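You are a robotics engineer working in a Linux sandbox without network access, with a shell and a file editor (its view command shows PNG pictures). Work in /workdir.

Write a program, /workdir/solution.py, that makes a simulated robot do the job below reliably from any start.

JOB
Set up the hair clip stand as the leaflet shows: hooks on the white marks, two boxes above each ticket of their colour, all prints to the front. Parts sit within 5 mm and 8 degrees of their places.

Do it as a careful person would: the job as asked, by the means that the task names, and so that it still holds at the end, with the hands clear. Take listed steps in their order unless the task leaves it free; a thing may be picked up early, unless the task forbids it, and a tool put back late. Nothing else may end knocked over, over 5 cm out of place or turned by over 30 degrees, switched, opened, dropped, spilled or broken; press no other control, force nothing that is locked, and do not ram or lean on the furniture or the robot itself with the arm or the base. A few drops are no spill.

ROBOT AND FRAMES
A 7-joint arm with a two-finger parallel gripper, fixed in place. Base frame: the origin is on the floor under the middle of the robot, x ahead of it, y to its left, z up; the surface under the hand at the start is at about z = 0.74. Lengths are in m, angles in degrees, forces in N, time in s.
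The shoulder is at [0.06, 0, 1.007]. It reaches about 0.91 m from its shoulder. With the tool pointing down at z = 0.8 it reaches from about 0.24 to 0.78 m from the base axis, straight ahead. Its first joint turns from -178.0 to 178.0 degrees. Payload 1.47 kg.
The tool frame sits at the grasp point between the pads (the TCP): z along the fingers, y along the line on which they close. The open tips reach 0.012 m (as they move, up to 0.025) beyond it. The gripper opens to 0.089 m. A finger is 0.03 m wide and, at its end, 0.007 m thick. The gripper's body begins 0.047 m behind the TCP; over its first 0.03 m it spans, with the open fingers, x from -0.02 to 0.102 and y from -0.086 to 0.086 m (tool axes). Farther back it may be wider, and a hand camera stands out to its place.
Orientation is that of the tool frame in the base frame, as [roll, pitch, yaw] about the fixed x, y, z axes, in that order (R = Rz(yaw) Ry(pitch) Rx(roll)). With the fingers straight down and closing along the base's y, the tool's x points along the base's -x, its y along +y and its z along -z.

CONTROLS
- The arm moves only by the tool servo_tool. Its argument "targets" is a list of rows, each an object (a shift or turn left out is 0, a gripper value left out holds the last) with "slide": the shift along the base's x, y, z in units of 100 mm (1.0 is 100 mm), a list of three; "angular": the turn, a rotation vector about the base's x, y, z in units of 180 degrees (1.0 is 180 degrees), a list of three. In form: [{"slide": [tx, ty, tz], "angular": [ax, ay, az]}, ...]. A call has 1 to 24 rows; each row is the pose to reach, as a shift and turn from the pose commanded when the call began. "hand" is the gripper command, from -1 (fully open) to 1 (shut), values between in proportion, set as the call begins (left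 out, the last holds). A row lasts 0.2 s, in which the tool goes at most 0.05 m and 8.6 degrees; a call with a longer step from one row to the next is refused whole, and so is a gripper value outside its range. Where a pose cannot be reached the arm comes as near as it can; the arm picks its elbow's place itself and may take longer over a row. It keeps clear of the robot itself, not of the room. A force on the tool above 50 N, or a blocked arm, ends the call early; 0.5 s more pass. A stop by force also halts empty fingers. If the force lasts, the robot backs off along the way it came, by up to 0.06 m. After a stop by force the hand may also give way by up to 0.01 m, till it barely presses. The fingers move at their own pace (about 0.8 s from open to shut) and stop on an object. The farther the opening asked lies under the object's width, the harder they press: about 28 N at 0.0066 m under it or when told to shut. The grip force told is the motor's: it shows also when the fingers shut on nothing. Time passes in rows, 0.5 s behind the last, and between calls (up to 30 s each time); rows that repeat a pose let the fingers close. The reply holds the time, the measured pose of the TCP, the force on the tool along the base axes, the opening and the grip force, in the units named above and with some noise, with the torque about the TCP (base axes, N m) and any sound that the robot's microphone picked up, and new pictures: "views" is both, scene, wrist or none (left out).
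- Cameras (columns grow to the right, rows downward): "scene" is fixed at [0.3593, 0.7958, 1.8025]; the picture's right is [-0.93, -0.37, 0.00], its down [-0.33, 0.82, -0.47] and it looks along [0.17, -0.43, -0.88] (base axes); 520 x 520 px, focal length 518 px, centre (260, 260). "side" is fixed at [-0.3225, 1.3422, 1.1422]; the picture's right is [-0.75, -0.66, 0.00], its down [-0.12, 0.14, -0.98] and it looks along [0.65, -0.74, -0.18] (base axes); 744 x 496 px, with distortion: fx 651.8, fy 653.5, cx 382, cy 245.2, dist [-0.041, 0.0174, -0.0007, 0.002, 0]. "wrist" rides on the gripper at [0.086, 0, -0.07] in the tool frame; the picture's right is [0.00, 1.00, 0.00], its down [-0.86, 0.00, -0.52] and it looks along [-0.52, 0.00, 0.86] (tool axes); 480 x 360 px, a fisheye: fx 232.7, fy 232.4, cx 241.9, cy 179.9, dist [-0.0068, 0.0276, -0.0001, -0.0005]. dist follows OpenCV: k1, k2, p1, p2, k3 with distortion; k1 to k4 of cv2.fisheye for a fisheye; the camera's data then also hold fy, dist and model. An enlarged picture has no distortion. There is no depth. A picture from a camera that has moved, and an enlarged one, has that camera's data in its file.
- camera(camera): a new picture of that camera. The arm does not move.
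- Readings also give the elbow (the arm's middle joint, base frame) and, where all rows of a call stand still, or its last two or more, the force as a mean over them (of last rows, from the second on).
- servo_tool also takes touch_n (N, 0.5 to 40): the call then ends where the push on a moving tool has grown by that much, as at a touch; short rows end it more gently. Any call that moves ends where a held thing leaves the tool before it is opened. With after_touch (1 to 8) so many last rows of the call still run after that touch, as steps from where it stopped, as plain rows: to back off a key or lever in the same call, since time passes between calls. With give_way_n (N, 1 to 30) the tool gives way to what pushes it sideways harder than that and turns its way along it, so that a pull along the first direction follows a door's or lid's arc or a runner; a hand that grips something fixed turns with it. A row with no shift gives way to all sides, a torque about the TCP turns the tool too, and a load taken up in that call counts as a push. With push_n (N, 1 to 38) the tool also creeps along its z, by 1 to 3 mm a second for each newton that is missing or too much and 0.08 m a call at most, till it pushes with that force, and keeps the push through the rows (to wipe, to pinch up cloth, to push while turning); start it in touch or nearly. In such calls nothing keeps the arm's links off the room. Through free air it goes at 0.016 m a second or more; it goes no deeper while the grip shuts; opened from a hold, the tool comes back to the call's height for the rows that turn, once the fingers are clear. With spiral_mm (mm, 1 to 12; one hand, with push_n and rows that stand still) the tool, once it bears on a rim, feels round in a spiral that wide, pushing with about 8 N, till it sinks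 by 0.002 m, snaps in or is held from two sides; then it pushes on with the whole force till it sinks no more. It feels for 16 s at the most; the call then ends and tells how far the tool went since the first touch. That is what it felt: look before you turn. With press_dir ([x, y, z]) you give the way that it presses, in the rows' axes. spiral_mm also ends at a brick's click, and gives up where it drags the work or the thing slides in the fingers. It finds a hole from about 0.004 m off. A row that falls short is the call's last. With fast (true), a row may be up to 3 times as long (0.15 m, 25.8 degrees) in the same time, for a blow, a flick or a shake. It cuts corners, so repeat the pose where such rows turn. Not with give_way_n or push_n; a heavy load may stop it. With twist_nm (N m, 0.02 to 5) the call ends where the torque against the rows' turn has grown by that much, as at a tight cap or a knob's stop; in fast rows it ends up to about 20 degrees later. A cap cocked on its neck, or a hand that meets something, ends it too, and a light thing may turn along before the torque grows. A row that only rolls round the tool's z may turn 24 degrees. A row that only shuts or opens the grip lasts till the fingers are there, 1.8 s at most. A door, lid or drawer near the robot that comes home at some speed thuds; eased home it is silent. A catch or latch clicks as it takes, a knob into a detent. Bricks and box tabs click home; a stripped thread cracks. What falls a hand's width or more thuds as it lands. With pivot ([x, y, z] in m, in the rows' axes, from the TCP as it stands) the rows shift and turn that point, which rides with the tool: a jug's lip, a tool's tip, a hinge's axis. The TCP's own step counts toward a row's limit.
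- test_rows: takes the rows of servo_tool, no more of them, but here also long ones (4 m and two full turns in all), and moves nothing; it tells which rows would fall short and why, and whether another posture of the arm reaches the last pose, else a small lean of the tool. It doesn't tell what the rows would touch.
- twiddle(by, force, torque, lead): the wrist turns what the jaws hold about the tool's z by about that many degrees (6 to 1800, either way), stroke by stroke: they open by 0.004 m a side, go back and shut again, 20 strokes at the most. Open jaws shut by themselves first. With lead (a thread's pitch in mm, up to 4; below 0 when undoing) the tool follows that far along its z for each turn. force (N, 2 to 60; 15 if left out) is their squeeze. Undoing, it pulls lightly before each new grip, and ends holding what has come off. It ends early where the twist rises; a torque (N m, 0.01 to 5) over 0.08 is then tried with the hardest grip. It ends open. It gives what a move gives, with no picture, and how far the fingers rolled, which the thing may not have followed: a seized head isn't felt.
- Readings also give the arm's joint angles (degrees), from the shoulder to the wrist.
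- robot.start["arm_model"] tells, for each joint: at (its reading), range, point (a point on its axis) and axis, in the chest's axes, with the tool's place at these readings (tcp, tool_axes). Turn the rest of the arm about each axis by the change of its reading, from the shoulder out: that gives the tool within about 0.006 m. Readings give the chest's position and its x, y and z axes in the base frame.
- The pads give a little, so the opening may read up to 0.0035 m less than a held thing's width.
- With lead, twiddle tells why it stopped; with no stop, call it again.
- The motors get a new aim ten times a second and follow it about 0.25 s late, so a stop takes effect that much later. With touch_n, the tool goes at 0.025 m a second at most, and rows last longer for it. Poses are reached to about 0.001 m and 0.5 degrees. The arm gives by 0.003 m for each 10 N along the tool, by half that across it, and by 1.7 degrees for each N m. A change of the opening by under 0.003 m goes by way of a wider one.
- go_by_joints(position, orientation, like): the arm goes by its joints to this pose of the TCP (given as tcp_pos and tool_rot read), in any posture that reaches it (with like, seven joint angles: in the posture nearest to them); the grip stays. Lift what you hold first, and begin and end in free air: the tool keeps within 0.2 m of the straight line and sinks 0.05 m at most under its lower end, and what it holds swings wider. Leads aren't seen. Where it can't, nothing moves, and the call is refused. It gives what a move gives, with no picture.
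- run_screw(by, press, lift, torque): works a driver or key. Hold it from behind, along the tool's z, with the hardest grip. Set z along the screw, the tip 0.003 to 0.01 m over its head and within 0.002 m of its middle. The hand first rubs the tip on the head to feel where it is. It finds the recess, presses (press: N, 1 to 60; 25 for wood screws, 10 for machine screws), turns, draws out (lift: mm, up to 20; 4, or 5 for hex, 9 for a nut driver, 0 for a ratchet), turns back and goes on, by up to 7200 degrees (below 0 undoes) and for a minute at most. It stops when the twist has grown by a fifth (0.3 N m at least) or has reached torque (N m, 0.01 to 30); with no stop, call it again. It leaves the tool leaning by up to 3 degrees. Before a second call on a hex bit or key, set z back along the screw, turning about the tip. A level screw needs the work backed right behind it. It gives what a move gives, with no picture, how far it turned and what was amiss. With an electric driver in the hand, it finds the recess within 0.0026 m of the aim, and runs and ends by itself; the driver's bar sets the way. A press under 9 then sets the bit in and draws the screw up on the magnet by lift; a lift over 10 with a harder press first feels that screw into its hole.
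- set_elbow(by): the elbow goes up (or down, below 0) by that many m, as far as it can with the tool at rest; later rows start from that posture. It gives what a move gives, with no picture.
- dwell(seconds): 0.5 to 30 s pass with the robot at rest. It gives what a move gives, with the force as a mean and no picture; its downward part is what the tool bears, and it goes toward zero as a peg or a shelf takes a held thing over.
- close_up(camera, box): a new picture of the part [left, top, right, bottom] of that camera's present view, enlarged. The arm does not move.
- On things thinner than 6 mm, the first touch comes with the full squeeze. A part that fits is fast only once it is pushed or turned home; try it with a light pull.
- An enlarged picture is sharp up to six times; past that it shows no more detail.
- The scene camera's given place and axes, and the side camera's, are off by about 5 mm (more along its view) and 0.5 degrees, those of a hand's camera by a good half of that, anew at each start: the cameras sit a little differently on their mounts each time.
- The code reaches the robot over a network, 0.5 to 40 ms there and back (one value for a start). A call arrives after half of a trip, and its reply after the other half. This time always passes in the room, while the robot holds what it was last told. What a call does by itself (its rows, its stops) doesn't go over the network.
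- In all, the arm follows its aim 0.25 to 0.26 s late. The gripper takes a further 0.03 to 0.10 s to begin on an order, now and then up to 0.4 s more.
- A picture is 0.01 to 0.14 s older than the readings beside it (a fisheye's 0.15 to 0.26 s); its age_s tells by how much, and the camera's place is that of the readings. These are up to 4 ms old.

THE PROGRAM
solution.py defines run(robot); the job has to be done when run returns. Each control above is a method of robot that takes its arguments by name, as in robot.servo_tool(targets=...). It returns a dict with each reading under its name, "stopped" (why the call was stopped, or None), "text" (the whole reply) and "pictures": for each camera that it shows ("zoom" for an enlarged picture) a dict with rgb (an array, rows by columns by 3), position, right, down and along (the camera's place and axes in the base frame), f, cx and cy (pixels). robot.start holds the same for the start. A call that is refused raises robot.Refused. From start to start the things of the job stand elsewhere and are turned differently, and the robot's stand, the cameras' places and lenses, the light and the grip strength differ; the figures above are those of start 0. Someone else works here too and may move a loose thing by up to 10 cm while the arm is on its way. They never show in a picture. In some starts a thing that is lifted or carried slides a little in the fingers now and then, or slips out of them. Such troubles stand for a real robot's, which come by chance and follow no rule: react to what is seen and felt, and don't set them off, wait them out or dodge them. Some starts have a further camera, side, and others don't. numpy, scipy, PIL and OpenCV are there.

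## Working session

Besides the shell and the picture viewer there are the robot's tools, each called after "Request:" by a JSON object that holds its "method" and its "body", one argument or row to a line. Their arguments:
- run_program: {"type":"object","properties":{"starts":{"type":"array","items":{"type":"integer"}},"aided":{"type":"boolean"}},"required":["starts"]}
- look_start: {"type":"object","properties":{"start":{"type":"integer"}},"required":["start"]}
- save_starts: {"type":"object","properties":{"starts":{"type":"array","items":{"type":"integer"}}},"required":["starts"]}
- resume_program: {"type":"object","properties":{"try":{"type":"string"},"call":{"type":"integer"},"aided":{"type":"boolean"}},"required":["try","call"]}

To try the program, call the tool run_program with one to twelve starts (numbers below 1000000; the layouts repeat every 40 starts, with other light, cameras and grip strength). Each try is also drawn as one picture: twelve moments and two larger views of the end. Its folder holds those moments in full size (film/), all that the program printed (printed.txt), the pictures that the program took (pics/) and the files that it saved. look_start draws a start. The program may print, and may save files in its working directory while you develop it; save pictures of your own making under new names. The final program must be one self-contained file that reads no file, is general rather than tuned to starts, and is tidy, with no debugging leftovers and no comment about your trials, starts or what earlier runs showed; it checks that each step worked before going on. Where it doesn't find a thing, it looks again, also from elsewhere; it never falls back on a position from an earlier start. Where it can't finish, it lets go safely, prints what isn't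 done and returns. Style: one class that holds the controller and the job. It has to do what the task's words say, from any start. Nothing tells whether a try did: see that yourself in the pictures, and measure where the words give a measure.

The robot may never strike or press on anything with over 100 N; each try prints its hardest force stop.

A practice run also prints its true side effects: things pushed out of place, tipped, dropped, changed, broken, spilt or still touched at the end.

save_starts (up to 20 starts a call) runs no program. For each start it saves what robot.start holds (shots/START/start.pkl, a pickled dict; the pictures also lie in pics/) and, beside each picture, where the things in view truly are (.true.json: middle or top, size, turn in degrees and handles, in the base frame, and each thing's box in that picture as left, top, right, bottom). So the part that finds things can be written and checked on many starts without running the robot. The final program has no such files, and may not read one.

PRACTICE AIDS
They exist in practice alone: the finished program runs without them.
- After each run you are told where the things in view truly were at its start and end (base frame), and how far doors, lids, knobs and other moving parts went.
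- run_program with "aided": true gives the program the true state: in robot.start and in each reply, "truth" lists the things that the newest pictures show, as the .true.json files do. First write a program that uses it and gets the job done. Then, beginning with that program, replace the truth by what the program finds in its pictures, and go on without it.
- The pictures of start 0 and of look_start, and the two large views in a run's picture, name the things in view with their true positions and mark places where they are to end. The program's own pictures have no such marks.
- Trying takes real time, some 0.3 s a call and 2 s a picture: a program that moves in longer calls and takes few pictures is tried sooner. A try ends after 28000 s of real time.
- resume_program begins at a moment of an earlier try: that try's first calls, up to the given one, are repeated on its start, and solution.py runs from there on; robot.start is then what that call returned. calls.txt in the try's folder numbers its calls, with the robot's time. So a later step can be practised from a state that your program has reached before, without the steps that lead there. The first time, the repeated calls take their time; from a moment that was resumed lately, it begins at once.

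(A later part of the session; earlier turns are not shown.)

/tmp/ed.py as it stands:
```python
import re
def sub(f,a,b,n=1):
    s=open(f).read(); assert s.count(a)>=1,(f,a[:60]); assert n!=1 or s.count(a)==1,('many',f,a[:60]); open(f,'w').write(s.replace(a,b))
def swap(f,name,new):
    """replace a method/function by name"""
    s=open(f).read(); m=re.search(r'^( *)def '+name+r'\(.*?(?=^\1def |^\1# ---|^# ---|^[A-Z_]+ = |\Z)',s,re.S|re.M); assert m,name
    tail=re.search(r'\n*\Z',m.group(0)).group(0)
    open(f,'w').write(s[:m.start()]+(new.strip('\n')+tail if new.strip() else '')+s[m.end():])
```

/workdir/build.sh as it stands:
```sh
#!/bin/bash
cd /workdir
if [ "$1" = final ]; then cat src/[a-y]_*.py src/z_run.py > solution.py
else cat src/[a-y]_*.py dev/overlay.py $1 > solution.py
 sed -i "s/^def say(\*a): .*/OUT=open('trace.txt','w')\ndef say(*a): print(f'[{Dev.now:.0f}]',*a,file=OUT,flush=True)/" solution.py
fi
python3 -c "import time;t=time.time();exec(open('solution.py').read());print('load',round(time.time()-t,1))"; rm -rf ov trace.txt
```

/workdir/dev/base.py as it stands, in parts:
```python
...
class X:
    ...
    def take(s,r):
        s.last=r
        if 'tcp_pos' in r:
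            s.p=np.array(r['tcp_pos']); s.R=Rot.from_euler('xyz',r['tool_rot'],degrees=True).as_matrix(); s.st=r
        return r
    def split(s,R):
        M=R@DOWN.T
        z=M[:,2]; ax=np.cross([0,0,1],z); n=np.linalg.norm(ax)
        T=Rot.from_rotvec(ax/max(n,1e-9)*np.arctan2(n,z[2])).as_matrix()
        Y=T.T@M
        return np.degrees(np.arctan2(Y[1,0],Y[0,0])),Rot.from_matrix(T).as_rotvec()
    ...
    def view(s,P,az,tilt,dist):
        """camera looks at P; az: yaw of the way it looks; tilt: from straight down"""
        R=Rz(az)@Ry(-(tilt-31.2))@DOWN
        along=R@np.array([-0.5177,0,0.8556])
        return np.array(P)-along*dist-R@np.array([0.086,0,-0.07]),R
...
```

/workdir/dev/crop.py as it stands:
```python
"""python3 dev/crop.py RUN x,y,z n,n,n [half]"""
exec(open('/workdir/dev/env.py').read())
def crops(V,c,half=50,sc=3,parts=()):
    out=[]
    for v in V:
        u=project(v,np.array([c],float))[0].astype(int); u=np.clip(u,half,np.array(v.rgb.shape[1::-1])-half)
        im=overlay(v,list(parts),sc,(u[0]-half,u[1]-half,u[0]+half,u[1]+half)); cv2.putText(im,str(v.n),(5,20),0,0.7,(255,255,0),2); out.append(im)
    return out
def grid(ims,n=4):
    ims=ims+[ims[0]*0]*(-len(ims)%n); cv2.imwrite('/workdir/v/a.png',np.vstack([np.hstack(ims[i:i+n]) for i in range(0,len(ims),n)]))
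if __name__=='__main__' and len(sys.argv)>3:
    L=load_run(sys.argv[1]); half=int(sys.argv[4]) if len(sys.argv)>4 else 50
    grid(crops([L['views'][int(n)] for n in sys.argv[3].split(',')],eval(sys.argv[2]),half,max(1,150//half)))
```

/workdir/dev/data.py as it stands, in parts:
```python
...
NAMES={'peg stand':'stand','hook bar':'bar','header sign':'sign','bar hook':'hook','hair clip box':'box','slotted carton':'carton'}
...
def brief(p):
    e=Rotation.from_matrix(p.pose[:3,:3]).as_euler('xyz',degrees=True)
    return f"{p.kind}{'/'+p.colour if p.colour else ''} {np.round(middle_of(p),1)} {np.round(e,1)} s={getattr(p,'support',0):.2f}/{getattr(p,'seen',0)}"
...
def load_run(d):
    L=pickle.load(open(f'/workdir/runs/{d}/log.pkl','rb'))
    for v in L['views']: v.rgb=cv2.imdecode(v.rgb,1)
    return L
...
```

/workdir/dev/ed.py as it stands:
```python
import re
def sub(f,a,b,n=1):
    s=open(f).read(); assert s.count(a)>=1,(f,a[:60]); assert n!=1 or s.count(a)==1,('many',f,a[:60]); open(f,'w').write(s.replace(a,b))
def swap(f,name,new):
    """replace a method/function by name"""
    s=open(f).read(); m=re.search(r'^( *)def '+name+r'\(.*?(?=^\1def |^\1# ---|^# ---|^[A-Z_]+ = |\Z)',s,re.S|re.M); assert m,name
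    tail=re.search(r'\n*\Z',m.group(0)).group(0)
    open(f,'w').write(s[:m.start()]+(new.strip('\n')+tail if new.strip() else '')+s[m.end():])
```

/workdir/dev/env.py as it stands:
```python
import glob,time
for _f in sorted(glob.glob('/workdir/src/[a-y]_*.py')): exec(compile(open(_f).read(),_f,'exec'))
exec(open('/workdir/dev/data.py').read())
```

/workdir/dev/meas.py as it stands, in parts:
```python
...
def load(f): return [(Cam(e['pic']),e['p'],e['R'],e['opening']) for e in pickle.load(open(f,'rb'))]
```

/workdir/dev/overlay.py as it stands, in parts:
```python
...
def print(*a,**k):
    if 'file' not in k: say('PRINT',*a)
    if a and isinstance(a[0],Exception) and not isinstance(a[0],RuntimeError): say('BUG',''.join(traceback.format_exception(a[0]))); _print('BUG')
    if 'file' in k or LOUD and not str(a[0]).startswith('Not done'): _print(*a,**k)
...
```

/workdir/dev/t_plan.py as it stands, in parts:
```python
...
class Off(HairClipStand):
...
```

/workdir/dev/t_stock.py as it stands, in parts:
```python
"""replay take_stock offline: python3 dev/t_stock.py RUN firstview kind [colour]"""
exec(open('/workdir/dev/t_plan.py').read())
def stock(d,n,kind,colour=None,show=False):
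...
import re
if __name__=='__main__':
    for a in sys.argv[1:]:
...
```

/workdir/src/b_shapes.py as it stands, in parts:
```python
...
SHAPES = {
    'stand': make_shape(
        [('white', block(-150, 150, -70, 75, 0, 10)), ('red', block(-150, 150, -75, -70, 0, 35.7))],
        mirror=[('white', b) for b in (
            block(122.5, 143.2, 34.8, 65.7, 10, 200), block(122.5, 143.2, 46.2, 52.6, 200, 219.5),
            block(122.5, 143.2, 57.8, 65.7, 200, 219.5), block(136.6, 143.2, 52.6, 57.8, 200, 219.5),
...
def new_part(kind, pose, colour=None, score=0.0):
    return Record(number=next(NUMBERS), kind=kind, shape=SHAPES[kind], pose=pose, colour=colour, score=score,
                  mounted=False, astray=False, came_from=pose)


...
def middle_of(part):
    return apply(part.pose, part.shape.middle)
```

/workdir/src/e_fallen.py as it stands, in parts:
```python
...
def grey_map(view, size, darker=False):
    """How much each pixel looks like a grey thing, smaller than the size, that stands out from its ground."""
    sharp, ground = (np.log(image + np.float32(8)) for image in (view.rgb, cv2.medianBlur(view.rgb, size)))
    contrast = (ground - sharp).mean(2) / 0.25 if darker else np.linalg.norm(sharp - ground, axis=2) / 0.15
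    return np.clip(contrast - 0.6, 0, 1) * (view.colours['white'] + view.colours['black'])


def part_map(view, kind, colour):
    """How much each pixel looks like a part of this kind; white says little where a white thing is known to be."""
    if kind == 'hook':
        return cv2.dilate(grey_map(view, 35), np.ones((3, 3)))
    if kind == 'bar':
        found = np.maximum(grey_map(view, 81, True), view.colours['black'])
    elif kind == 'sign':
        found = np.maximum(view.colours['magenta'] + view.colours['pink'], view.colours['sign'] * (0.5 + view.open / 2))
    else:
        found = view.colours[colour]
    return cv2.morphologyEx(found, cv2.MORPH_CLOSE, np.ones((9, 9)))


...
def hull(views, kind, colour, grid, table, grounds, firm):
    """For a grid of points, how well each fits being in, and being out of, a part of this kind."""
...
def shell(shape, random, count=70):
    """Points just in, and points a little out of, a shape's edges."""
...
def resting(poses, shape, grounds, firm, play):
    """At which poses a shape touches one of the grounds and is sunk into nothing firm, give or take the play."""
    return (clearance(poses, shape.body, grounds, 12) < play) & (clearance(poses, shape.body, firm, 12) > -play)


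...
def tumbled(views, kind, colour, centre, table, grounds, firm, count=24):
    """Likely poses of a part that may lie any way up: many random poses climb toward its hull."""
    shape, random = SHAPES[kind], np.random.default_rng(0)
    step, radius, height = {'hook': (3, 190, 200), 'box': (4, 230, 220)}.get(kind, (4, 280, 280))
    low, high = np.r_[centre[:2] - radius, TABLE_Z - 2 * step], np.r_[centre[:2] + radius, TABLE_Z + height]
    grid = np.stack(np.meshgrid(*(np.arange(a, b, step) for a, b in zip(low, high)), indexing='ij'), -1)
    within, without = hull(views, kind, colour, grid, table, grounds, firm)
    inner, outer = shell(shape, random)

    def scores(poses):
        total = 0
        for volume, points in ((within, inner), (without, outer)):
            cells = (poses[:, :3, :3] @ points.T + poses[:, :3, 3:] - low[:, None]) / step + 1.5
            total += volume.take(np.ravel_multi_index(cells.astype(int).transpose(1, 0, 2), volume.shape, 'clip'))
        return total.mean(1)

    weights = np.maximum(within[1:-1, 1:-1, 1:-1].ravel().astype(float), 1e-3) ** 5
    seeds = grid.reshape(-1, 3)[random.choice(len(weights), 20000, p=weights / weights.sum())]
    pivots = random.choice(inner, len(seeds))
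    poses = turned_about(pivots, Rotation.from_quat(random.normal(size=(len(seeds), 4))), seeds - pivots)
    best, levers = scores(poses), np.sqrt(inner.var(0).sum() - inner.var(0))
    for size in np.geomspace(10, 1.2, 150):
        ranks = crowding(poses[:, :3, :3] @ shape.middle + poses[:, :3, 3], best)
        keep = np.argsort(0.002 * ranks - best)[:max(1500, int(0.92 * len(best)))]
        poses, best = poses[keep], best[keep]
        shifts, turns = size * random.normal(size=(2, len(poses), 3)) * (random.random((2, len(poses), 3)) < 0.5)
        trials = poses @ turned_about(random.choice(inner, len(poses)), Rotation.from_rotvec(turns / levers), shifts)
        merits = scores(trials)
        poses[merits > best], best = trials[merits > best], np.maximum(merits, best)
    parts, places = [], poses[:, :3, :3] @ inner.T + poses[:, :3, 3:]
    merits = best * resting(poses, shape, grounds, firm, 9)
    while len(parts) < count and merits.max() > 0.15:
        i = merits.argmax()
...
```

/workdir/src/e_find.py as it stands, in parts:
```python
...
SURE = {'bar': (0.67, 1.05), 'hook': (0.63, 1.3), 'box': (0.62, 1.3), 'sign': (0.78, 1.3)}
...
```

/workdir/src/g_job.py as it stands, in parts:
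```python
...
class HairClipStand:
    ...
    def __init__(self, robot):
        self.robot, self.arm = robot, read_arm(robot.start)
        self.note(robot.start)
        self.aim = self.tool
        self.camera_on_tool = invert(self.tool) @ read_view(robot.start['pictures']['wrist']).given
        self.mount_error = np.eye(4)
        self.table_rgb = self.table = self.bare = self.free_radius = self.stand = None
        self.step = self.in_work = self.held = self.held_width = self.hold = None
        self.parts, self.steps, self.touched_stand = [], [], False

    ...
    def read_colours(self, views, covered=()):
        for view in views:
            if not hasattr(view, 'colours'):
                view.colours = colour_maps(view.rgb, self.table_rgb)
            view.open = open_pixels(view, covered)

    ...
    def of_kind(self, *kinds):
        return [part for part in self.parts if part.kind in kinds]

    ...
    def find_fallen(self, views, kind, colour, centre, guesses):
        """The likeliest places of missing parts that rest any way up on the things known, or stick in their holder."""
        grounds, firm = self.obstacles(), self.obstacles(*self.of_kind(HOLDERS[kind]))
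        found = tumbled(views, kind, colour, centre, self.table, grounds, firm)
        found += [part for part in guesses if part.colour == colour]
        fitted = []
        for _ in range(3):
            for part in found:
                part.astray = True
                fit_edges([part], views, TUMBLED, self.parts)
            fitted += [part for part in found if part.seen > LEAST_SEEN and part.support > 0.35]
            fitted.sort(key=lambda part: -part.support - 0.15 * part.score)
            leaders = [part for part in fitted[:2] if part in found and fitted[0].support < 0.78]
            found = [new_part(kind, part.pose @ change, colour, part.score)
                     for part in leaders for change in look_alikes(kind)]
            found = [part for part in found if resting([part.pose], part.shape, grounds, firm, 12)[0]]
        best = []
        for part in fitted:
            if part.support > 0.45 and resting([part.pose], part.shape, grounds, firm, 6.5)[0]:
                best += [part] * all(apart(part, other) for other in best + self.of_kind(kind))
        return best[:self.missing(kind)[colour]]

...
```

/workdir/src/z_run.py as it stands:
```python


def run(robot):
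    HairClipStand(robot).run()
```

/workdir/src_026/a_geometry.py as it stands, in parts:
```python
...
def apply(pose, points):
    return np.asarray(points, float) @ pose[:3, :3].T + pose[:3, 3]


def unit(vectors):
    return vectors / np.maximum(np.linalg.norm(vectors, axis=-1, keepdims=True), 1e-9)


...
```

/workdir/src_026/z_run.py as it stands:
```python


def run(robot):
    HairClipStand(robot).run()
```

```bash
cd /workdir; python3 - <<'E'
exec(open('dev/ed.py').read())
sub('src/e_fallen.py','''def part_map(view, kind, colour):''','''def thin_map(view):
    """How much each pixel looks like a thin, grey line."""
    logs, disc = np.log(view.rgb + np.float32(8)), cv2.getStructuringElement(cv2.MORPH_ELLIPSE, (7, 7))
    contrast = sum(cv2.morphologyEx(logs, way, disc) for way in (cv2.MORPH_TOPHAT, cv2.MORPH_BLACKHAT)).mean(2)
    return np.clip(contrast / 0.15 - 0.5, 0, 1) * cv2.dilate(view.colours['white'] + view.colours['black'], disc)


def part_map(view, kind, colour):''')
sub('src/e_fallen.py','''    if kind == 'hook':
        return cv2.dilate(grey_map(view, 35), np.ones((3, 3)))
''','''    if kind in ('hook', 'rod'):
        return cv2.dilate(grey_map(view, 35) if kind == 'hook' else thin_map(view), np.ones((3, 3)))
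''')
sub('src/e_fallen.py','''    within, without = hull(views, kind, colour, grid, table, grounds, firm)
    inner, outer = shell(shape, random)

    def scores(poses):
        total = 0
        for volume, points in ((within, inner), (without, outer)):
            cells = (poses[:, :3, :3] @ points.T + poses[:, :3, 3:] - low[:, None]) / step + 1.5
            total += volume.take(np.ravel_multi_index(cells.astype(int).transpose(1, 0, 2), volume.shape, 'clip'))
        return total.mean(1)

    weights = np.maximum(within[1:-1, 1:-1, 1:-1].ravel().astype(float), 1e-3) ** 5
''','''    inner, outer = shell(shape, random)
    tests = list(zip(hull(views, kind, colour, grid, table, grounds, firm), (inner, outer)))
    if shape.rods:
        rod = np.concatenate([np.linspace(a, b, int(np.linalg.norm(b - a) / 4)) for a, b, _ in shape.rods])
        beside = rod + 7 * unit(random.normal(size=rod.shape) * [1, 0, 1])
        tests += zip(hull(views, 'rod', colour, grid, table, grounds, firm), (rod, beside))

    def scores(poses):
        total = 0
        for volume, points in tests:
            cells = (poses[:, :3, :3] @ points.T + poses[:, :3, 3:] - low[:, None]) / step + 1.5
            cells = np.ravel_multi_index(cells.astype(int).transpose(1, 0, 2), volume.shape, 'clip')
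            total += volume.take(cells).mean(1) * 2 / len(tests)
        return total

    within, seeded = tests[-2]
    weights = np.maximum(within[1:-1, 1:-1, 1:-1].ravel().astype(float), 1e-3) ** 5
''')
sub('src/e_fallen.py','''    pivots = random.choice(inner, len(seeds))''','''    pivots = random.choice(seeded, len(seeds))''')
E
cat > dev/t_tumble.py <<'E'
"""python3 dev/t_tumble.py kind RUN:view ... : rank of the truth among the tumbled candidates, and what find_fallen gives"""
exec(open('/workdir/dev/t_plan.py').read())
_t=tumbled; A=[]
def tumbled(*a,**k):
    r=_t(*a,**k); A.append([(p.pose,p.score) for p in r]); return r
kind=sys.argv[1]
for a in sys.argv[2:]:
    d,n=a.split(':'); d=d.replace('/','_start'); L=load_run(d); J=Off(d); J.table_rgb=L['table_rgb']
    for e in [e for e in L['log'] if e[0]=='fallen' and e[1][0]==int(n) and e[5][0]==kind]:
        V=[L['views'][i] for i in e[1]]
        for v,c in zip(V,e[4]): v.camera=c
        J.parts=[]
        for k,p,c,m in e[3]: J.parts.append(new_part(k,p,c)); J.parts[-1].mounted=m
        J.read_colours(V,J.of_kind('stand','leaflet'))
        T=[x for x in e[6] if NAMES.get(x['name'])==kind and all(np.linalg.norm(np.multiply(x['centre'],1000)-middle_of(k))>15 for k in J.of_kind(kind))]
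        t=time.time(); out=J.find_fallen(V,kind,e[5][1],e[5][2],[])
        if not T: print(a,len(V),'no truth',[brief(p) for p in out]); continue
        x=T[0]; c=np.multiply(x['centre'],1000)
        near=[(i,round(s,2)) for i,(p,s) in enumerate(A[-1]) if np.linalg.norm(apply(p,SHAPES[kind].middle)-c)<8]
        print(a,len(V),f'{time.time()-t:.0f}s top {A[-1][0][1] if A[-1] else 0:.2f} near',near[:2],'|',*[f's={p.support:.2f} d={np.linalg.norm(middle_of(p)-c):.0f} tilt {np.degrees(np.arccos(p.pose[2,2])):.0f}/{x["tilt"]}' for p in out[:1]],flush=True)
E
export OMP_NUM_THREADS=1 OPENBLAS_NUM_THREADS=1
python3 dev/t_tumble.py hook 029/23:76 029/23:104 029/0:33 026/32:50 028/20:48 > /tmp/o1 2>&1 &
python3 dev/t_tumble.py hook 021/15:73 021/15:82 021/15:232 028/2:64 028/2:73 > /tmp/o2 2>&1; wait; cat /tmp/o1 /tmp/o2 | cut -c1-170 | head -50
```

```text
029/23:76 3 8s top 0.72 near [(6, np.float32(0.7))] | s=0.69 d=8 tilt 27/11
029/23:76 7 13s top 0.65 near [(0, np.float32(0.65)), (3, np.float32(0.62))] | s=0.77 d=1 tilt 11/11
029/23:104 3 7s top 0.87 near [] | s=0.76 d=0 tilt 12/11
029/23:104 7 12s top 0.64 near [(0, np.float32(0.64)), (1, np.float32(0.63))] | s=0.74 d=1 tilt 11/11
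029/0:33 3 5s top 0.82 near [] |
029/0:33 7 5s top 0.72 near [(0, np.float32(0.72)), (1, np.float32(0.7))] | s=0.77 d=2 tilt 167/166
026/32:50 3 4s top 0.87 near [(5, np.float32(0.79)), (11, np.float32(0.77))] | s=0.56 d=8 tilt 33/38
026/32:50 7 5s top 0.77 near [(1, np.float32(0.73)), (7, np.float32(0.62))] | s=0.79 d=2 tilt 37/38
028/20:48 3 4s top 1.08 near [(0, np.float32(1.08)), (1, np.float32(0.99))] | s=0.79 d=0 tilt 11/12
028/20:48 7 5s top 0.98 near [(0, np.float32(0.98)), (1, np.float32(0.95))] | s=0.78 d=1 tilt 11/12
021/15:73 3 4s top 0.92 near [(0, np.float32(0.92)), (2, np.float32(0.89))] | s=0.79 d=1 tilt 162/163
021/15:73 7 5s top 0.96 near [(0, np.float32(0.96)), (1, np.float32(0.96))] | s=0.77 d=1 tilt 162/163
021/15:82 3 4s top 1.05 near [(0, np.float32(1.05)), (1, np.float32(0.95))] | s=0.82 d=2 tilt 95/90
021/15:82 7 5s top 0.94 near [(0, np.float32(0.94)), (1, np.float32(0.94))] | s=0.83 d=2 tilt 91/90
021/15:232 3 8s top 0.76 near [(6, np.float32(0.73))] | s=0.77 d=2 tilt 172/173
021/15:232 7 13s top 0.80 near [(0, np.float32(0.8)), (2, np.float32(0.8))] | s=0.71 d=2 tilt 172/173
028/2:64 3 4s top 0.79 near [(2, np.float32(0.77))] | s=0.81 d=2 tilt 180/180
028/2:64 7 5s top 0.91 near [(2, np.float32(0.89)), (6, np.float32(0.86))] | s=0.80 d=1 tilt 179/180
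028/2:73 3 3s top 1.00 near [(0, np.float32(1.0)), (1, np.float32(0.93))] | s=0.81 d=2 tilt 90/90
028/2:73 7 5s top 0.93 near [(0, np.float32(0.93)), (1, np.float32(0.93))] | s=0.80 d=2 tilt 91/90
```

```bash
cd /workdir; export OMP_NUM_THREADS=1 OPENBLAS_NUM_THREADS=1
python3 dev/t_tumble.py bar 029/17:21 029/17:28 029/23:25 > /tmp/o1 2>&1 &
python3 dev/t_tumble.py bar 029/23:32 029/23:48 029/30:21 > /tmp/o2 2>&1; wait; cat /tmp/o1 /tmp/o2 | cut -c1-170 | head -50; python3 dev/crop.py 029_start17 470,446,764 21,22,23,24,25,26,27 150
```

```text
029/17:21 3 6s top 0.65 near [] | s=0.87 d=1 tilt 73/84
029/17:21 7 16s top 0.47 near [(1, np.float32(0.45)), (5, np.float32(0.45))] | s=0.79 d=1 tilt 111/84
029/17:28 3 3s top 0.56 near [(1, np.float32(0.56)), (14, np.float32(0.53))] | s=0.85 d=0 tilt 96/84
029/17:28 7 14s top 0.59 near [(5, np.float32(0.51)), (7, np.float32(0.56))] | s=0.83 d=1 tilt 86/84
029/23:25 3 10s top 0.76 near [] | s=0.76 d=2 tilt 75/90
029/23:25 7 21s top 0.82 near [(6, np.float32(0.65)), (7, np.float32(0.74))] | s=0.72 d=1 tilt 79/90
029/23:32 3 9s top 0.61 near [] | s=0.71 d=2 tilt 97/90
029/23:32 7 19s top 0.76 near [(5, np.float32(0.69))] | s=0.67 d=1 tilt 80/90
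029/23:48 3 9s top 0.66 near [] | s=0.74 d=2 tilt 102/89
029/23:48 7 18s top 0.76 near [(13, np.float32(0.7)), (17, np.float32(0.61))] | s=0.68 d=1 tilt 81/89
029/30:21 3 3s top 0.78 near [] | s=0.78 d=9 tilt 179/0
029/30:21 7 5s top 0.69 near [(9, np.float32(0.62)), (15, np.float32(0.61))] | s=0.85 d=0 tilt 1/0
```

View /workdir/v/a.png

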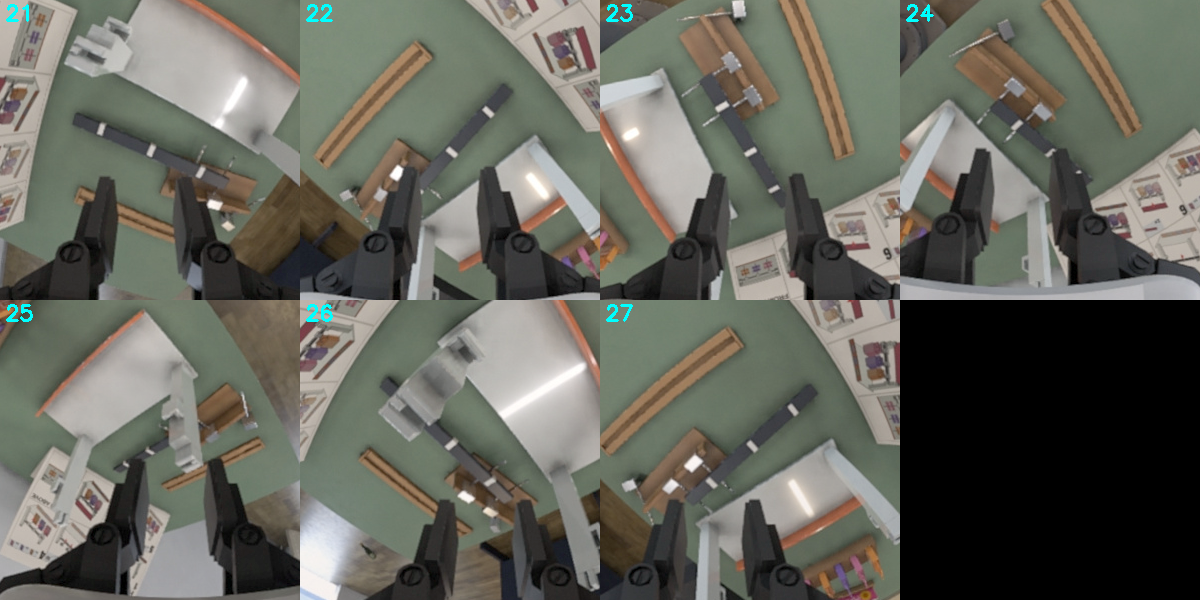

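```bash
cd /workdir; cat > /tmp/c3.py <<'E'
exec(open('/workdir/dev/t_stock.py').read().replace("__name__=='__main__'","0"))
_ff=Off.find_fallen
def ff(s,views,*a):
    r=_ff(s,views,*a); print(len(views),[brief(p) for p in a[-1]],'->',[brief(p) for p in r],[p.kind for p in s.parts if p.kind!='box']); return r
Off.find_fallen=ff
J,V=stock('029_start17',21,'bar')
E
python3 /tmp/c3.py | cut -c1-400; sed -n 40,56p runs/029_start17/trace.txt | cut -c1-170
```

```text
3 [] -> ['bar [470.  445.8 764.5] [ -73.2   -8.2 -174.4] s=0.87/748'] ['stand', 'leaflet', 'carton', 'sign holder', 'sign', 'hook holder', 'hook', 'hook', 'hook', 'bar holder']
7 ['bar [470.  446.  763.8] [ -76.    -8.3 -174.4] s=0.85/1469'] -> ['bar [416.4 441.8 775.1] [ -59.1   -9.1 -174.8] s=0.51/1507'] ['stand', 'leaflet', 'carton', 'sign holder', 'sign', 'hook holder', 'hook', 'hook', 'hook', 'bar holder']
029_start17 21 13s 7 missing {None: 1}
    truth [([0.47, 0.446, 0.764], 6.0, 84)]
[95] plan cost 5.4 [-7. -3. 26.] [ 0.34  0.13 -0.93] [ 68.  56.   0.  60. -22.  53.  87.]
[98]   slide free end-goal [ 0.2  0.1 -0.4] F [-0.5 -0.   0.7] T [0.01 0.01 0.01]
[99]   grip 8.0 F [-0.1, 0.0, 1.1]
[104] DROP bar stage 0 0.64 at [ 31. 165. 299.]
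[104]   TRUTH new hook bar [0.47, 0.446, 0.764] 6.0 84
[107] PRINT the bar slipped out of the fingers
[111]   slide free end-goal [-0.7  0.3  0.7] F [ 0.5  0.1 -0.6] T [-0.03  0.01 -0.03]
[111] STATE 56
[121] found bar holder [406.4 591.3 743.8] [ 0.  -0.  -0.1] s=0.87/261 c=1.42 v 21 ERR [ 0.4  1.3 -1.2] y0 t0
[121] found no bar
[121] fallen bar [394.9 439.5 776.2] [ -86.9   -9.8 -175. ] s=0.58/710 c=0.51 ERR [76.3  0.8 -0.1] y6 t84 v 21 3
[140] found no bar
[140] fallen bar [394.6 439.1 775. ] [ -77.9   -8.8 -174.7] s=0.61/1470 c=0.51 ERR [76.5  0.6 -0.2] y6 t84 v 21 7
[157] found bar holder [406.  590.5 745. ] [  0.  -0. 180.] s=0.91/280 c=1.39 v 28 ERR [-0.  -0.5  0. ] y0 t0
[157] found no bar
[157] fallen bar [470.  446.2 764.4] [  84.7   -8.3 -174.4] s=0.85/646 c=0.56 ERR [-0.   0.3  0.2] y6 t84 v 28 3
[173] found no bar
```

```bash
cd /workdir; python3 - <<'E'
exec(open('dev/ed.py').read())
sub('src/g_job.py','''            if part.support > 0.45 and resting([part.pose], part.shape, grounds, firm, 6.5)[0]:
''','''            if part.support > (0.45 if resting([part.pose], part.shape, grounds, firm, 6.5)[0] else SURE[kind][0] + 0.08):
''')
E
cat dev/t_fallen.py | head -30; python3 - <<'E'
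exec(open('/workdir/dev/env.py').read())
for f in sorted(glob.glob('runs/02*/log.pkl')):
    L=pickle.load(open(f,'rb')); out=[]
    for e in L['log']:
        if e[0]=='fallen' and len(e)>6 and e[5][0] in('box','sign') and len(e[1])==7:
            kind=e[5][0]
            known=[apply(p[1],SHAPES[kind].middle) for p in e[3] if p[0]==kind]
            T=[x for x in e[6] if NAMES.get(x['name'])==kind and x['tilt']>8 and np.linalg.norm(np.multiply(x['centre'],1000)[:2]-e[5][2][:2])<150 and all(np.linalg.norm(np.multiply(x['centre'],1000)-k)>15 for k in known)]
            if T and not any(o[0]==kind and o[2]==T[0]['tilt'] for o in out): out.append((kind,e[1][0],T[0]['tilt'],int(bool(e[2]) and np.linalg.norm(apply(e[2][0][1],SHAPES[kind].middle)-np.multiply(T[0]['centre'],1000))<6)))
    if out: print(f.split('/')[1],out[:12])
E
```

```text
exec(open('/workdir/dev/env.py').read())
def known_of(e): 
    P=[new_part(*p[:3]) for p in e[3]]
    for p,q in zip(P,e[3]): p.mounted=q[3] if len(q)>3 else False
    return P
def obst(P):
    room=solids(np.eye(4),[block(-1500,1500,-1500,1500,TABLE_Z-100,TABLE_Z)])
    return tuple(map(np.concatenate,zip(room,bodies_of(P))))
def trial(L,ns,P,kind,colour,centre,show=False,top=3,truth=None):
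    V=[L['views'][n] for n in ns]
    for v in V: v.colours=colour_maps(v.rgb,L['table_rgb'])
    t=time.time(); C=tumbled(V,kind,colour,np.array(centre,float),L['table'],obst(P)); t1=time.time()
    for p in C: fit_edges([p],V,[5,5,5,8,8,8],P); p.gap=clearance([p.pose],p.shape.body,obst(P))[0]
    C.sort(key=lambda p:-p.support-0.15*p.score+(abs(p.gap)>5))
    if top: print(kind,f'{t1-t:.1f}s {time.time()-t1:.1f}s',len(C))
    for p in C[:top]: print('   ',brief(p),f'c={p.score:.2f} gap {p.gap:.1f}', '' if truth is None else np.round(difference(truth,p.pose),1))
    if show: cv2.imwrite('v/a.png',np.vstack([np.hstack([overlay(v,C[:1],1) for v in V[-4:]]),np.hstack([cv2.cvtColor((255*np.clip(open_pixels(v)*over_table(v,L['table'])*part_map(v,kind,colour),0,1)).astype(np.uint8),cv2.COLOR_GRAY2BGR) for v in V[-4:]])]))
    return C
020_start5 [('box', 113, 90, 1)]
021_start15 [('box', 122, 90, 1), ('box', 150, 101, 1)]
024_start26 [('sign', 133, 110, 1)]
026_start32 [('box', 125, 90, 1)]
028_start2 [('box', 107, 36, 0), ('sign', 278, 89, 1), ('sign', 291, 85, 0)]
028_start20 [('box', 90, 90, 1), ('sign', 126, 97, 1), ('sign', 133, 90, 1)]
028_start24 [('sign', 89, 78, 1), ('sign', 96, 90, 1)]
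028_start7 [('box', 58, 33, 0), ('sign', 411, 82, 0), ('sign', 485, 91, 0)]
029_start17 [('box', 87, 90, 1)]
029_start30 [('box', 64, 90, 1), ('box', 88, 28, 1), ('box', 97, 88, 1)]
```

```bash
cd /workdir; export OMP_NUM_THREADS=1 OPENBLAS_NUM_THREADS=1
python3 dev/t_tumble.py box 028/2:107 028/7:58 029/30:88 021/15:150 029/17:87 029/0:81 > /tmp/o1 2>&1 &
python3 dev/t_tumble.py sign 028/2:291 028/7:411 028/7:485 024/26:133 028/24:89 028/24:103 > /tmp/o2 2>&1; wait; cat /tmp/o1 /tmp/o2 | cut -c1-170 | head -50; python3 - <<'E'
exec(open('dev/crop.py').read())
a=load_run('028_start2'); b=load_run('028_start7')
g=lambda L,n:[np.multiply(x['centre'],1000) for e in L['log'] if e[0]=='fallen' and e[1][0]==n for x in e[6] if NAMES.get(x['name'])=='sign'][0]
grid(crops([a['views'][n] for n in (291,292,294,296)],g(a,291),150,1)+crops([b['views'][n] for n in (411,412,414,416)],g(b,411),150,1)+crops([b['views'][n] for n in (485,486,488,490)],g(b,485),150,1))
E
```

```text
028/2:107 3 4s top 0.80 near [(0, np.float32(0.8)), (2, np.float32(0.8))] | s=0.77 d=1 tilt 36/36
028/2:107 7 4s top 0.83 near [(0, np.float32(0.83)), (1, np.float32(0.76))] | s=0.80 d=1 tilt 36/36
028/7:58 3 4s top 0.67 near [] | s=0.69 d=151 tilt 88/4
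028/7:58 3 4s top 0.80 near [] | s=0.72 d=26 tilt 32/4
028/7:58 7 8s top 0.53 near [] |
028/7:58 7 10s top 0.73 near [] | s=0.74 d=26 tilt 32/4
029/30:88 3 5s top 0.81 near [(0, np.float32(0.81)), (2, np.float32(0.77))] | s=0.75 d=1 tilt 29/28
029/30:88 7 8s top 0.48 near [(4, np.float32(0.46)), (10, np.float32(0.46))] | s=0.76 d=1 tilt 28/28
021/15:150 3 2s top 0.60 near [(1, np.float32(0.59)), (4, np.float32(0.55))] | s=0.85 d=1 tilt 101/101
021/15:150 7 4s top 0.75 near [(0, np.float32(0.75)), (1, np.float32(0.69))] | s=0.83 d=1 tilt 100/101
029/17:87 3 3s top 0.84 near [(0, np.float32(0.84)), (1, np.float32(0.77))] | s=0.88 d=1 tilt 90/90
029/17:87 7 4s top 0.83 near [(0, np.float32(0.83)), (1, np.float32(0.81))] | s=0.79 d=1 tilt 90/90
029/0:81 3 3s top 0.82 near [(2, np.float32(0.77)), (12, np.float32(0.73))] | s=0.56 d=28 tilt 159/0
029/0:81 7 4s top 0.71 near [(3, np.float32(0.66))] | s=0.49 d=39 tilt 160/0
028/2:291 3 4s top 0.54 near [] | s=0.57 d=32 tilt 147/85
028/2:291 7 5s top 0.49 near [] |
028/7:411 3 4s top 0.35 near [] | s=0.47 d=83 tilt 77/80
028/7:411 7 5s top 0.29 near [] |
028/7:485 3 4s top 0.42 near [] | s=0.77 d=112 tilt 92/91
028/7:485 7 6s top 0.37 near [(0, np.float32(0.37)), (22, np.float32(0.27))] | s=0.78 d=1 tilt 89/91
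024/26:133 3 2s top 0.53 near [(0, np.float32(0.53))] | s=0.95 d=1 tilt 111/110
024/26:133 7 4s top 0.83 near [(0, np.float32(0.83)), (1, np.float32(0.8))] | s=0.87 d=1 tilt 111/110
028/24:89 3 3s top 0.71 near [(0, np.float32(0.71)), (1, np.float32(0.69))] | s=0.94 d=2 tilt 78/78
028/24:89 7 4s top 0.75 near [(0, np.float32(0.75)), (1, np.float32(0.64))] | s=0.90 d=1 tilt 79/78
028/24:103 3 3s top 0.67 near [(0, np.float32(0.67))] | s=0.97 d=1 tilt 90/90
028/24:103 7 5s top 0.55 near [(0, np.float32(0.55))] | s=0.97 d=1 tilt 90/90
```

View /workdir/v/a.png

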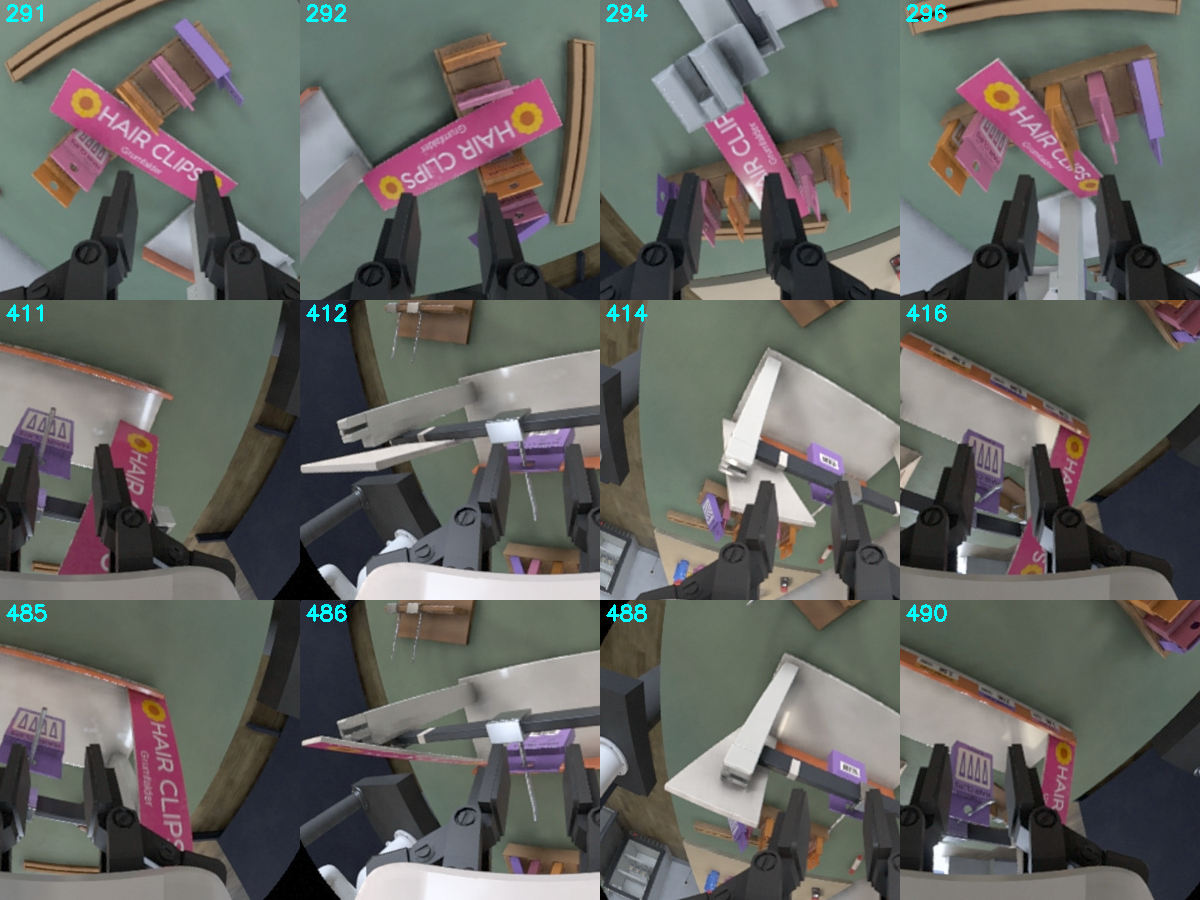

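```bash
cd /workdir; cat /tmp/n.py; export OMP_NUM_THREADS=1 OPENBLAS_NUM_THREADS=1
timeout 560 python3 /tmp/n.py 0 2 4 7 14 17 18 20 21 23 > /tmp/o1 2>&1 &
timeout 560 python3 /tmp/n.py 24 27 28 30 31 33 34 35 37 38 39 > /tmp/o2 2>&1; wait; cat /tmp/o1 /tmp/o2 | cut -c1-200
```

```text
exec(open('/workdir/dev/t_plan.py').read())
for n in map(int,sys.argv[1:]):
    t=time.time(); J=Nom(n); print(n,'L' if J.known else '-',J.whole(),f'{time.time()-t:.0f}s',flush=True)
0 L [3.4] [3.2] [4.2] [4.5] [1.0] [3.2] [3.0] [1.3] [3.3] [3.3] [0.4] 39s
2 L [0.8] [4.5] [4.5] [5.3] [1.7] [4.1] [3.8] [2.1] [4.5] [4.1] [0.4] 48s
4 L [11.8] [4.1] [4.3] [5.0] [1.0] [3.0] [3.1] [1.3] [3.3] [3.2] [0.4] 27s
7 L [1.4] [4.1] [4.6] [5.7] [1.0] [3.0] [3.0] [1.3] [3.2] [3.2] [0.9] 31s
14 L [13.3] [4.4] [4.4] [4.6] [1.8] [4.2] [3.2] [2.1] [4.2] [3.3] [0.4] 35s
17 L [5.2] [3.5] [4.1] [4.5] [1.0] [3.0] [3.2] [2.4] [3.1] [3.3] [0.4] 32s
18 L [28.9] [4.2] [4.5] [5.2] [2.8]s4 [3.2] [3.7] [6.3] [3.3] [3.5] [0.4] 59s
20 L [2.0] [4.2] [4.7] [5.1] [1.1] [3.2] [3.0] [2.0] [3.3] [3.1] [0.4] 27s
21 L [20.2] [3.3] [4.2] [4.4] [2.6] [4.6] [3.8] [3.4] [4.7] [3.8] [0.4] 43s
23 L [4.5] [4.2] [4.4] [4.4] [1.0] [3.2] [3.0] [1.3] [3.3] [3.3] [0.4] 29s
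24 L [3.1] [4.2] [4.4] [4.8] [1.0] [3.0] [3.0] [1.3] [3.0] [3.0] [0.4] 30s
27 L [13.3] [3.8] [4.1] [4.2] [1.0] [3.2] [3.2] [1.3] [3.3] [3.3] [0.4] 36s
28 L [28.9] [4.2] [4.5] [4.7] [1.0] [3.0] [3.2] [1.3] [3.3] [3.2] [1.8] 30s
30 L [1.6] [4.2] [4.4] [4.6] [1.7] [3.2] [3.7] [1.9] [3.3] [3.7] [0.4] 39s
31 - [3.0] [4.2] [4.4] [5.5] [1.0] [3.0] [3.2] [1.5] [3.2] [3.3] [0.4] 25s
33 - [5.5] [4.3] [4.6] [4.9] [1.0] [3.4] [3.2] [3.0] [6.5] [3.2] [0.4] 33s
34 - [0.8] [4.2] [4.5] [10.8, 3.0] [1.0] [3.1] [3.2] [2.6] [3.3] [3.3] [0.4] 29s
35 - [5.1] [4.1] [4.6] [4.6] [1.1] [3.0] [3.2] [1.3] [3.0] [3.3] [0.4] 29s
37 L [24.9, 0.8] [3.6] [4.3] [7.6] [2.4] [4.6] [3.7] [4.6, 1.2] [4.6] [3.7] [0.4] 47s
38 - [5.7] [3.1] [4.2] [4.6] [1.0] [3.2] [4.2] [2.2] [3.3] [6.5] [0.4] 35s
39 - [0.7] [4.2] [4.3] [4.5] [1.0] [3.2] [3.0] [1.3] [3.3] [3.3] [0.4] 29s
```

```bash
cd /workdir; ./build.sh dev/x_drop.py
```

```text
(no output)
```

Request:
{"method": "run_program", "body": {
  "starts": [33,38,39,14],
  "aided": true
}}

```text
start 33: the program ran to its end; ended at 646 s after 301 calls; force stops 0; side effects: none; picture: runs/030_start33/film.png
truly, at the start (base frame, m): peg stand middle [0.527, 0.298, 0.85], turned -4.0 degrees; hook bar middle [0.431, 0.697, 0.755], turned 4.0 degrees; header sign middle [0.524, -0.098, 0.775], turned -172.0 degrees; bar hook middle [0.315, 0.56, 0.773], turned -11.0 degrees; hair clip box middle [0.326, 0.019, 0.794], turned -98.0 degrees; hair clip box middle [0.456, 0.0, 0.794], turned -98.0 degrees; bar hook middle [0.37, 0.55, 0.773], turned -11.0 degrees; hair clip box middle [0.282, 0.025, 0.794], turned -98.0 degrees; hair clip box middle [0.413, 0.006, 0.794], turned -98.0 degrees; bar hook middle [0.424, 0.54, 0.773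], turned -11.0 degrees; hair clip box middle [0.369, 0.012, 0.794], turned -98.0 degrees; hair clip box middle [0.5, -0.006, 0.794], turned -98.0 degrees; slotted carton middle [0.391, 0.009, 0.756], turned -98.0 degrees; sign holder middle [0.524, -0.098, 0.75], turned 8.0 degrees
truly, at the end (base frame, m): peg stand middle [0.527, 0.298, 0.85], turned -4.0 degrees; hook bar middle [0.53, 0.328, 0.901], turned -4.0 degrees; header sign middle [0.524, -0.098, 0.775], turned -172.0 degrees; bar hook middle [0.315, 0.558, 0.774], turned -11.0 degrees; hair clip box middle [0.326, 0.019, 0.794], turned -98.0 degrees; hair clip box middle [0.456, 0.0, 0.794], turned -98.0 degrees; bar hook middle [0.527, 0.278, 0.798], turned -3.0 degrees; hair clip box middle [0.282, 0.025, 0.794], turned -98.0 degrees; hair clip box middle [0.413, 0.006, 0.794], turned -98.0 degrees; bar hook middle [0.423, 0.537, 0.773], turned -11.0 degrees; hair clip box middle [0.369, 0.012, 0.794], turned -98.0 degrees; hair clip box middle [0.5, -0.006, 0.794], turned -98.0 degrees; slotted carton middle [0.391, 0.009, 0.756], turned -98.0 degrees; hook holder middle [0.375, 0.577, 0.762], turned -11.0 degrees
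truly, parts that move: stapler arm turns from 0 (shut) to 9 (open) degrees: -0 at the start, -0 to -0 on the way, -0 at the end
GAVE UP hook over the purple ticket
GAVE UP rear purple box
GAVE UP front purple box
DONE 646s b3 h6 b6 b6

start 38: the program ran to its end; ended at 422 s after 255 calls; force stops 0; side effects: none; picture: runs/030_start38/film.png
truly, at the start (base frame, m): peg stand middle [0.469, 0.275, 0.85], turned -112.0 degrees; hook bar middle [0.38, 0.692, 0.755], turned -9.0 degrees; header sign middle [0.385, -0.155, 0.775], turned 179.0 degrees; bar hook middle [0.373, 0.512, 0.752], turned -26.0 degrees; hair clip box middle [0.317, 0.003, 0.794], turned -80.0 degrees; hair clip box middle [0.447, 0.026, 0.794], turned -80.0 degrees; bar hook middle [0.432, 0.533, 0.773], turned -22.0 degrees; hair clip box middle [0.274, -0.005, 0.794], turned -80.0 degrees; hair clip box middle [0.404, 0.018, 0.794], turned -80.0 degrees; bar hook middle [0.483, 0.513, 0.773], turned -22.0 degrees; hair clip box middle [0.361, 0.011, 0.794], turned -80.0 degrees; hair clip box middle [0.491, 0.034, 0.794], turned -80.0 degrees; slotted carton middle [0.382, 0.014, 0.756], turned -80.0 degrees; sign holder middle [0.385, -0.155, 0.75], turned -1.0 degrees
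truly, at the end (base frame, m): peg stand middle [0.469, 0.275, 0.85], turned -112.0 degrees; hook bar middle [0.497, 0.263, 0.901], turned -112.0 degrees; header sign middle [0.385, -0.155, 0.775], turned 179.0 degrees; bar hook middle [0.46, 0.279, 0.898], turned -112.0 degrees; hair clip box middle [0.317, 0.003, 0.794], turned -80.0 degrees; hair clip box middle [0.447, 0.026, 0.794], turned -80.0 degrees; bar hook middle [0.432, 0.533, 0.773], turned -22.0 degrees; hair clip box middle [0.44, 0.287, 0.854], turned -112.0 degrees; hair clip box middle [0.462, 0.278, 0.853], turned -112.0 degrees; bar hook middle [0.483, 0.512, 0.773], turned -22.0 degrees; hair clip box middle [0.361, 0.01, 0.794], turned -80.0 degrees; hair clip box middle [0.49, 0.034, 0.794], turned -80.0 degrees; slotted carton middle [0.382, 0.014, 0.756], turned -80.0 degrees
DONE 422s b2 h2 b2 b2

start 39: the program ran to its end; ended at 397 s after 248 calls; force stops 0; side effects: none; picture: runs/030_start39/film.png
truly, at the start (base frame, m): peg stand middle [0.472, 0.18, 0.85], turned -18.0 degrees; hook bar middle [0.382, 0.622, 0.755], turned 16.0 degrees; header sign middle [0.412, -0.203, 0.775], turned 175.0 degrees; bar hook middle [0.37, 0.468, 0.773], turned -37.0 degrees; hair clip box middle [0.431, -0.038, 0.794], turned -89.0 degrees; hair clip box middle [0.563, -0.036, 0.794], turned -89.0 degrees; bar hook middle [0.414, 0.435, 0.773], turned -37.0 degrees; hair clip box middle [0.387, -0.039, 0.794], turned -89.0 degrees; hair clip box middle [0.519, -0.037, 0.794], turned -89.0 degrees; bar hook middle [0.457, 0.402, 0.773], turned -37.0 degrees; hair clip box middle [0.475, -0.037, 0.794], turned -89.0 degrees; hair clip box middle [0.607, -0.035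, 0.794], turned -89.0 degrees; slotted carton middle [0.497, -0.037, 0.756], turned -89.0 degrees
truly, at the end (base frame, m): peg stand middle [0.472, 0.18, 0.85], turned -18.0 degrees; hook bar middle [0.482, 0.208, 0.901], turned 162.0 degrees; header sign middle [0.412, -0.203, 0.775], turned 175.0 degrees; bar hook middle [0.371, 0.469, 0.773], turned -37.0 degrees; hair clip box middle [0.431, -0.039, 0.794], turned -89.0 degrees; hair clip box middle [0.563, -0.036, 0.794], turned -89.0 degrees; bar hook middle [0.469, 0.17, 0.898], turned -18.0 degrees; hair clip box middle [0.463, 0.15, 0.854], turned -18.0 degrees; hair clip box middle [0.47, 0.171, 0.853], turned -18.0 degrees; bar hook middle [0.459, 0.403, 0.773], turned -37.0 degrees; hair clip box middle [0.475, -0.038, 0.794], turned -89.0 degrees; hair clip box middle [0.607, -0.035, 0.794], turned -89.0 degrees; slotted carton middle [0.497, -0.037, 0.756], turned -89.0 degrees; hook holder middle [0.433, 0.461, 0.762], turned -37.0 degrees
DONE 397s b2 h2 b2 b2

start 14: the program ran to its end; ended at 651 s after 361 calls; force stops 0; side effects: none; picture: runs/030_start14/film.png
truly, at the start (base frame, m): peg stand middle [0.502, 0.228, 0.85], turned 89.0 degrees; hook bar middle [0.493, 0.722, 0.751], turned 8.0 degrees; header sign middle [0.46, -0.197, 0.775], turned -166.0 degrees; bar hook middle [0.328, 0.463, 0.773], turned 30.0 degrees; hair clip box middle [0.409, -0.024, 0.794], turned -111.0 degrees; hair clip box middle [0.532, -0.071, 0.794], turned -111.0 degrees; bar hook middle [0.376, 0.49, 0.773], turned 30.0 degrees; hair clip box middle [0.368, -0.008, 0.794], turned -111.0 degrees; hair clip box middle [0.491, -0.055, 0.794], turned -111.0 degrees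; bar hook middle [0.423, 0.518, 0.773], turned 30.0 degrees; hair clip box middle [0.45, -0.04, 0.794], turned -111.0 degrees; hair clip box middle [0.573, -0.086, 0.794], turned -111.0 degrees; slotted carton middle [0.47, -0.047, 0.756], turned -111.0 degrees
truly, at the end (base frame, m): peg stand middle [0.502, 0.227, 0.85], turned 90.0 degrees; hook bar middle [0.472, 0.228, 0.901], turned 90.0 degrees; header sign middle [0.46, -0.197, 0.775], turned -166.0 degrees; bar hook middle [0.332, 0.27, 0.748], turned 0.0 degrees; hair clip box middle [0.409, -0.024, 0.794], turned -111.0 degrees; hair clip box middle [0.532, -0.071, 0.794], turned -111.0 degrees; bar hook middle [0.375, 0.49, 0.773], turned 30.0 degrees; hair clip box middle [0.368, -0.008, 0.794], turned -111.0 degrees; hair clip box middle [0.491, -0.055, 0.794], turned -111.0 degrees; bar hook middle [0.423, 0.518, 0.773], turned 30.0 degrees; hair clip box middle [0.45, -0.04, 0.794], turned -111.0 degrees; hair clip box middle [0.573, -0.086, 0.794], turned -111.0 degrees; hook holder middle [0.36, 0.517, 0.762], turned 30.0 degrees; leaflet middle [0.767, 0.575, 0.873], turned -87.0 degrees
GAVE UP hook over the purple ticket
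GAVE UP rear purple box
GAVE UP front purple box
DONE 651s b2 h6 b6 b6
```

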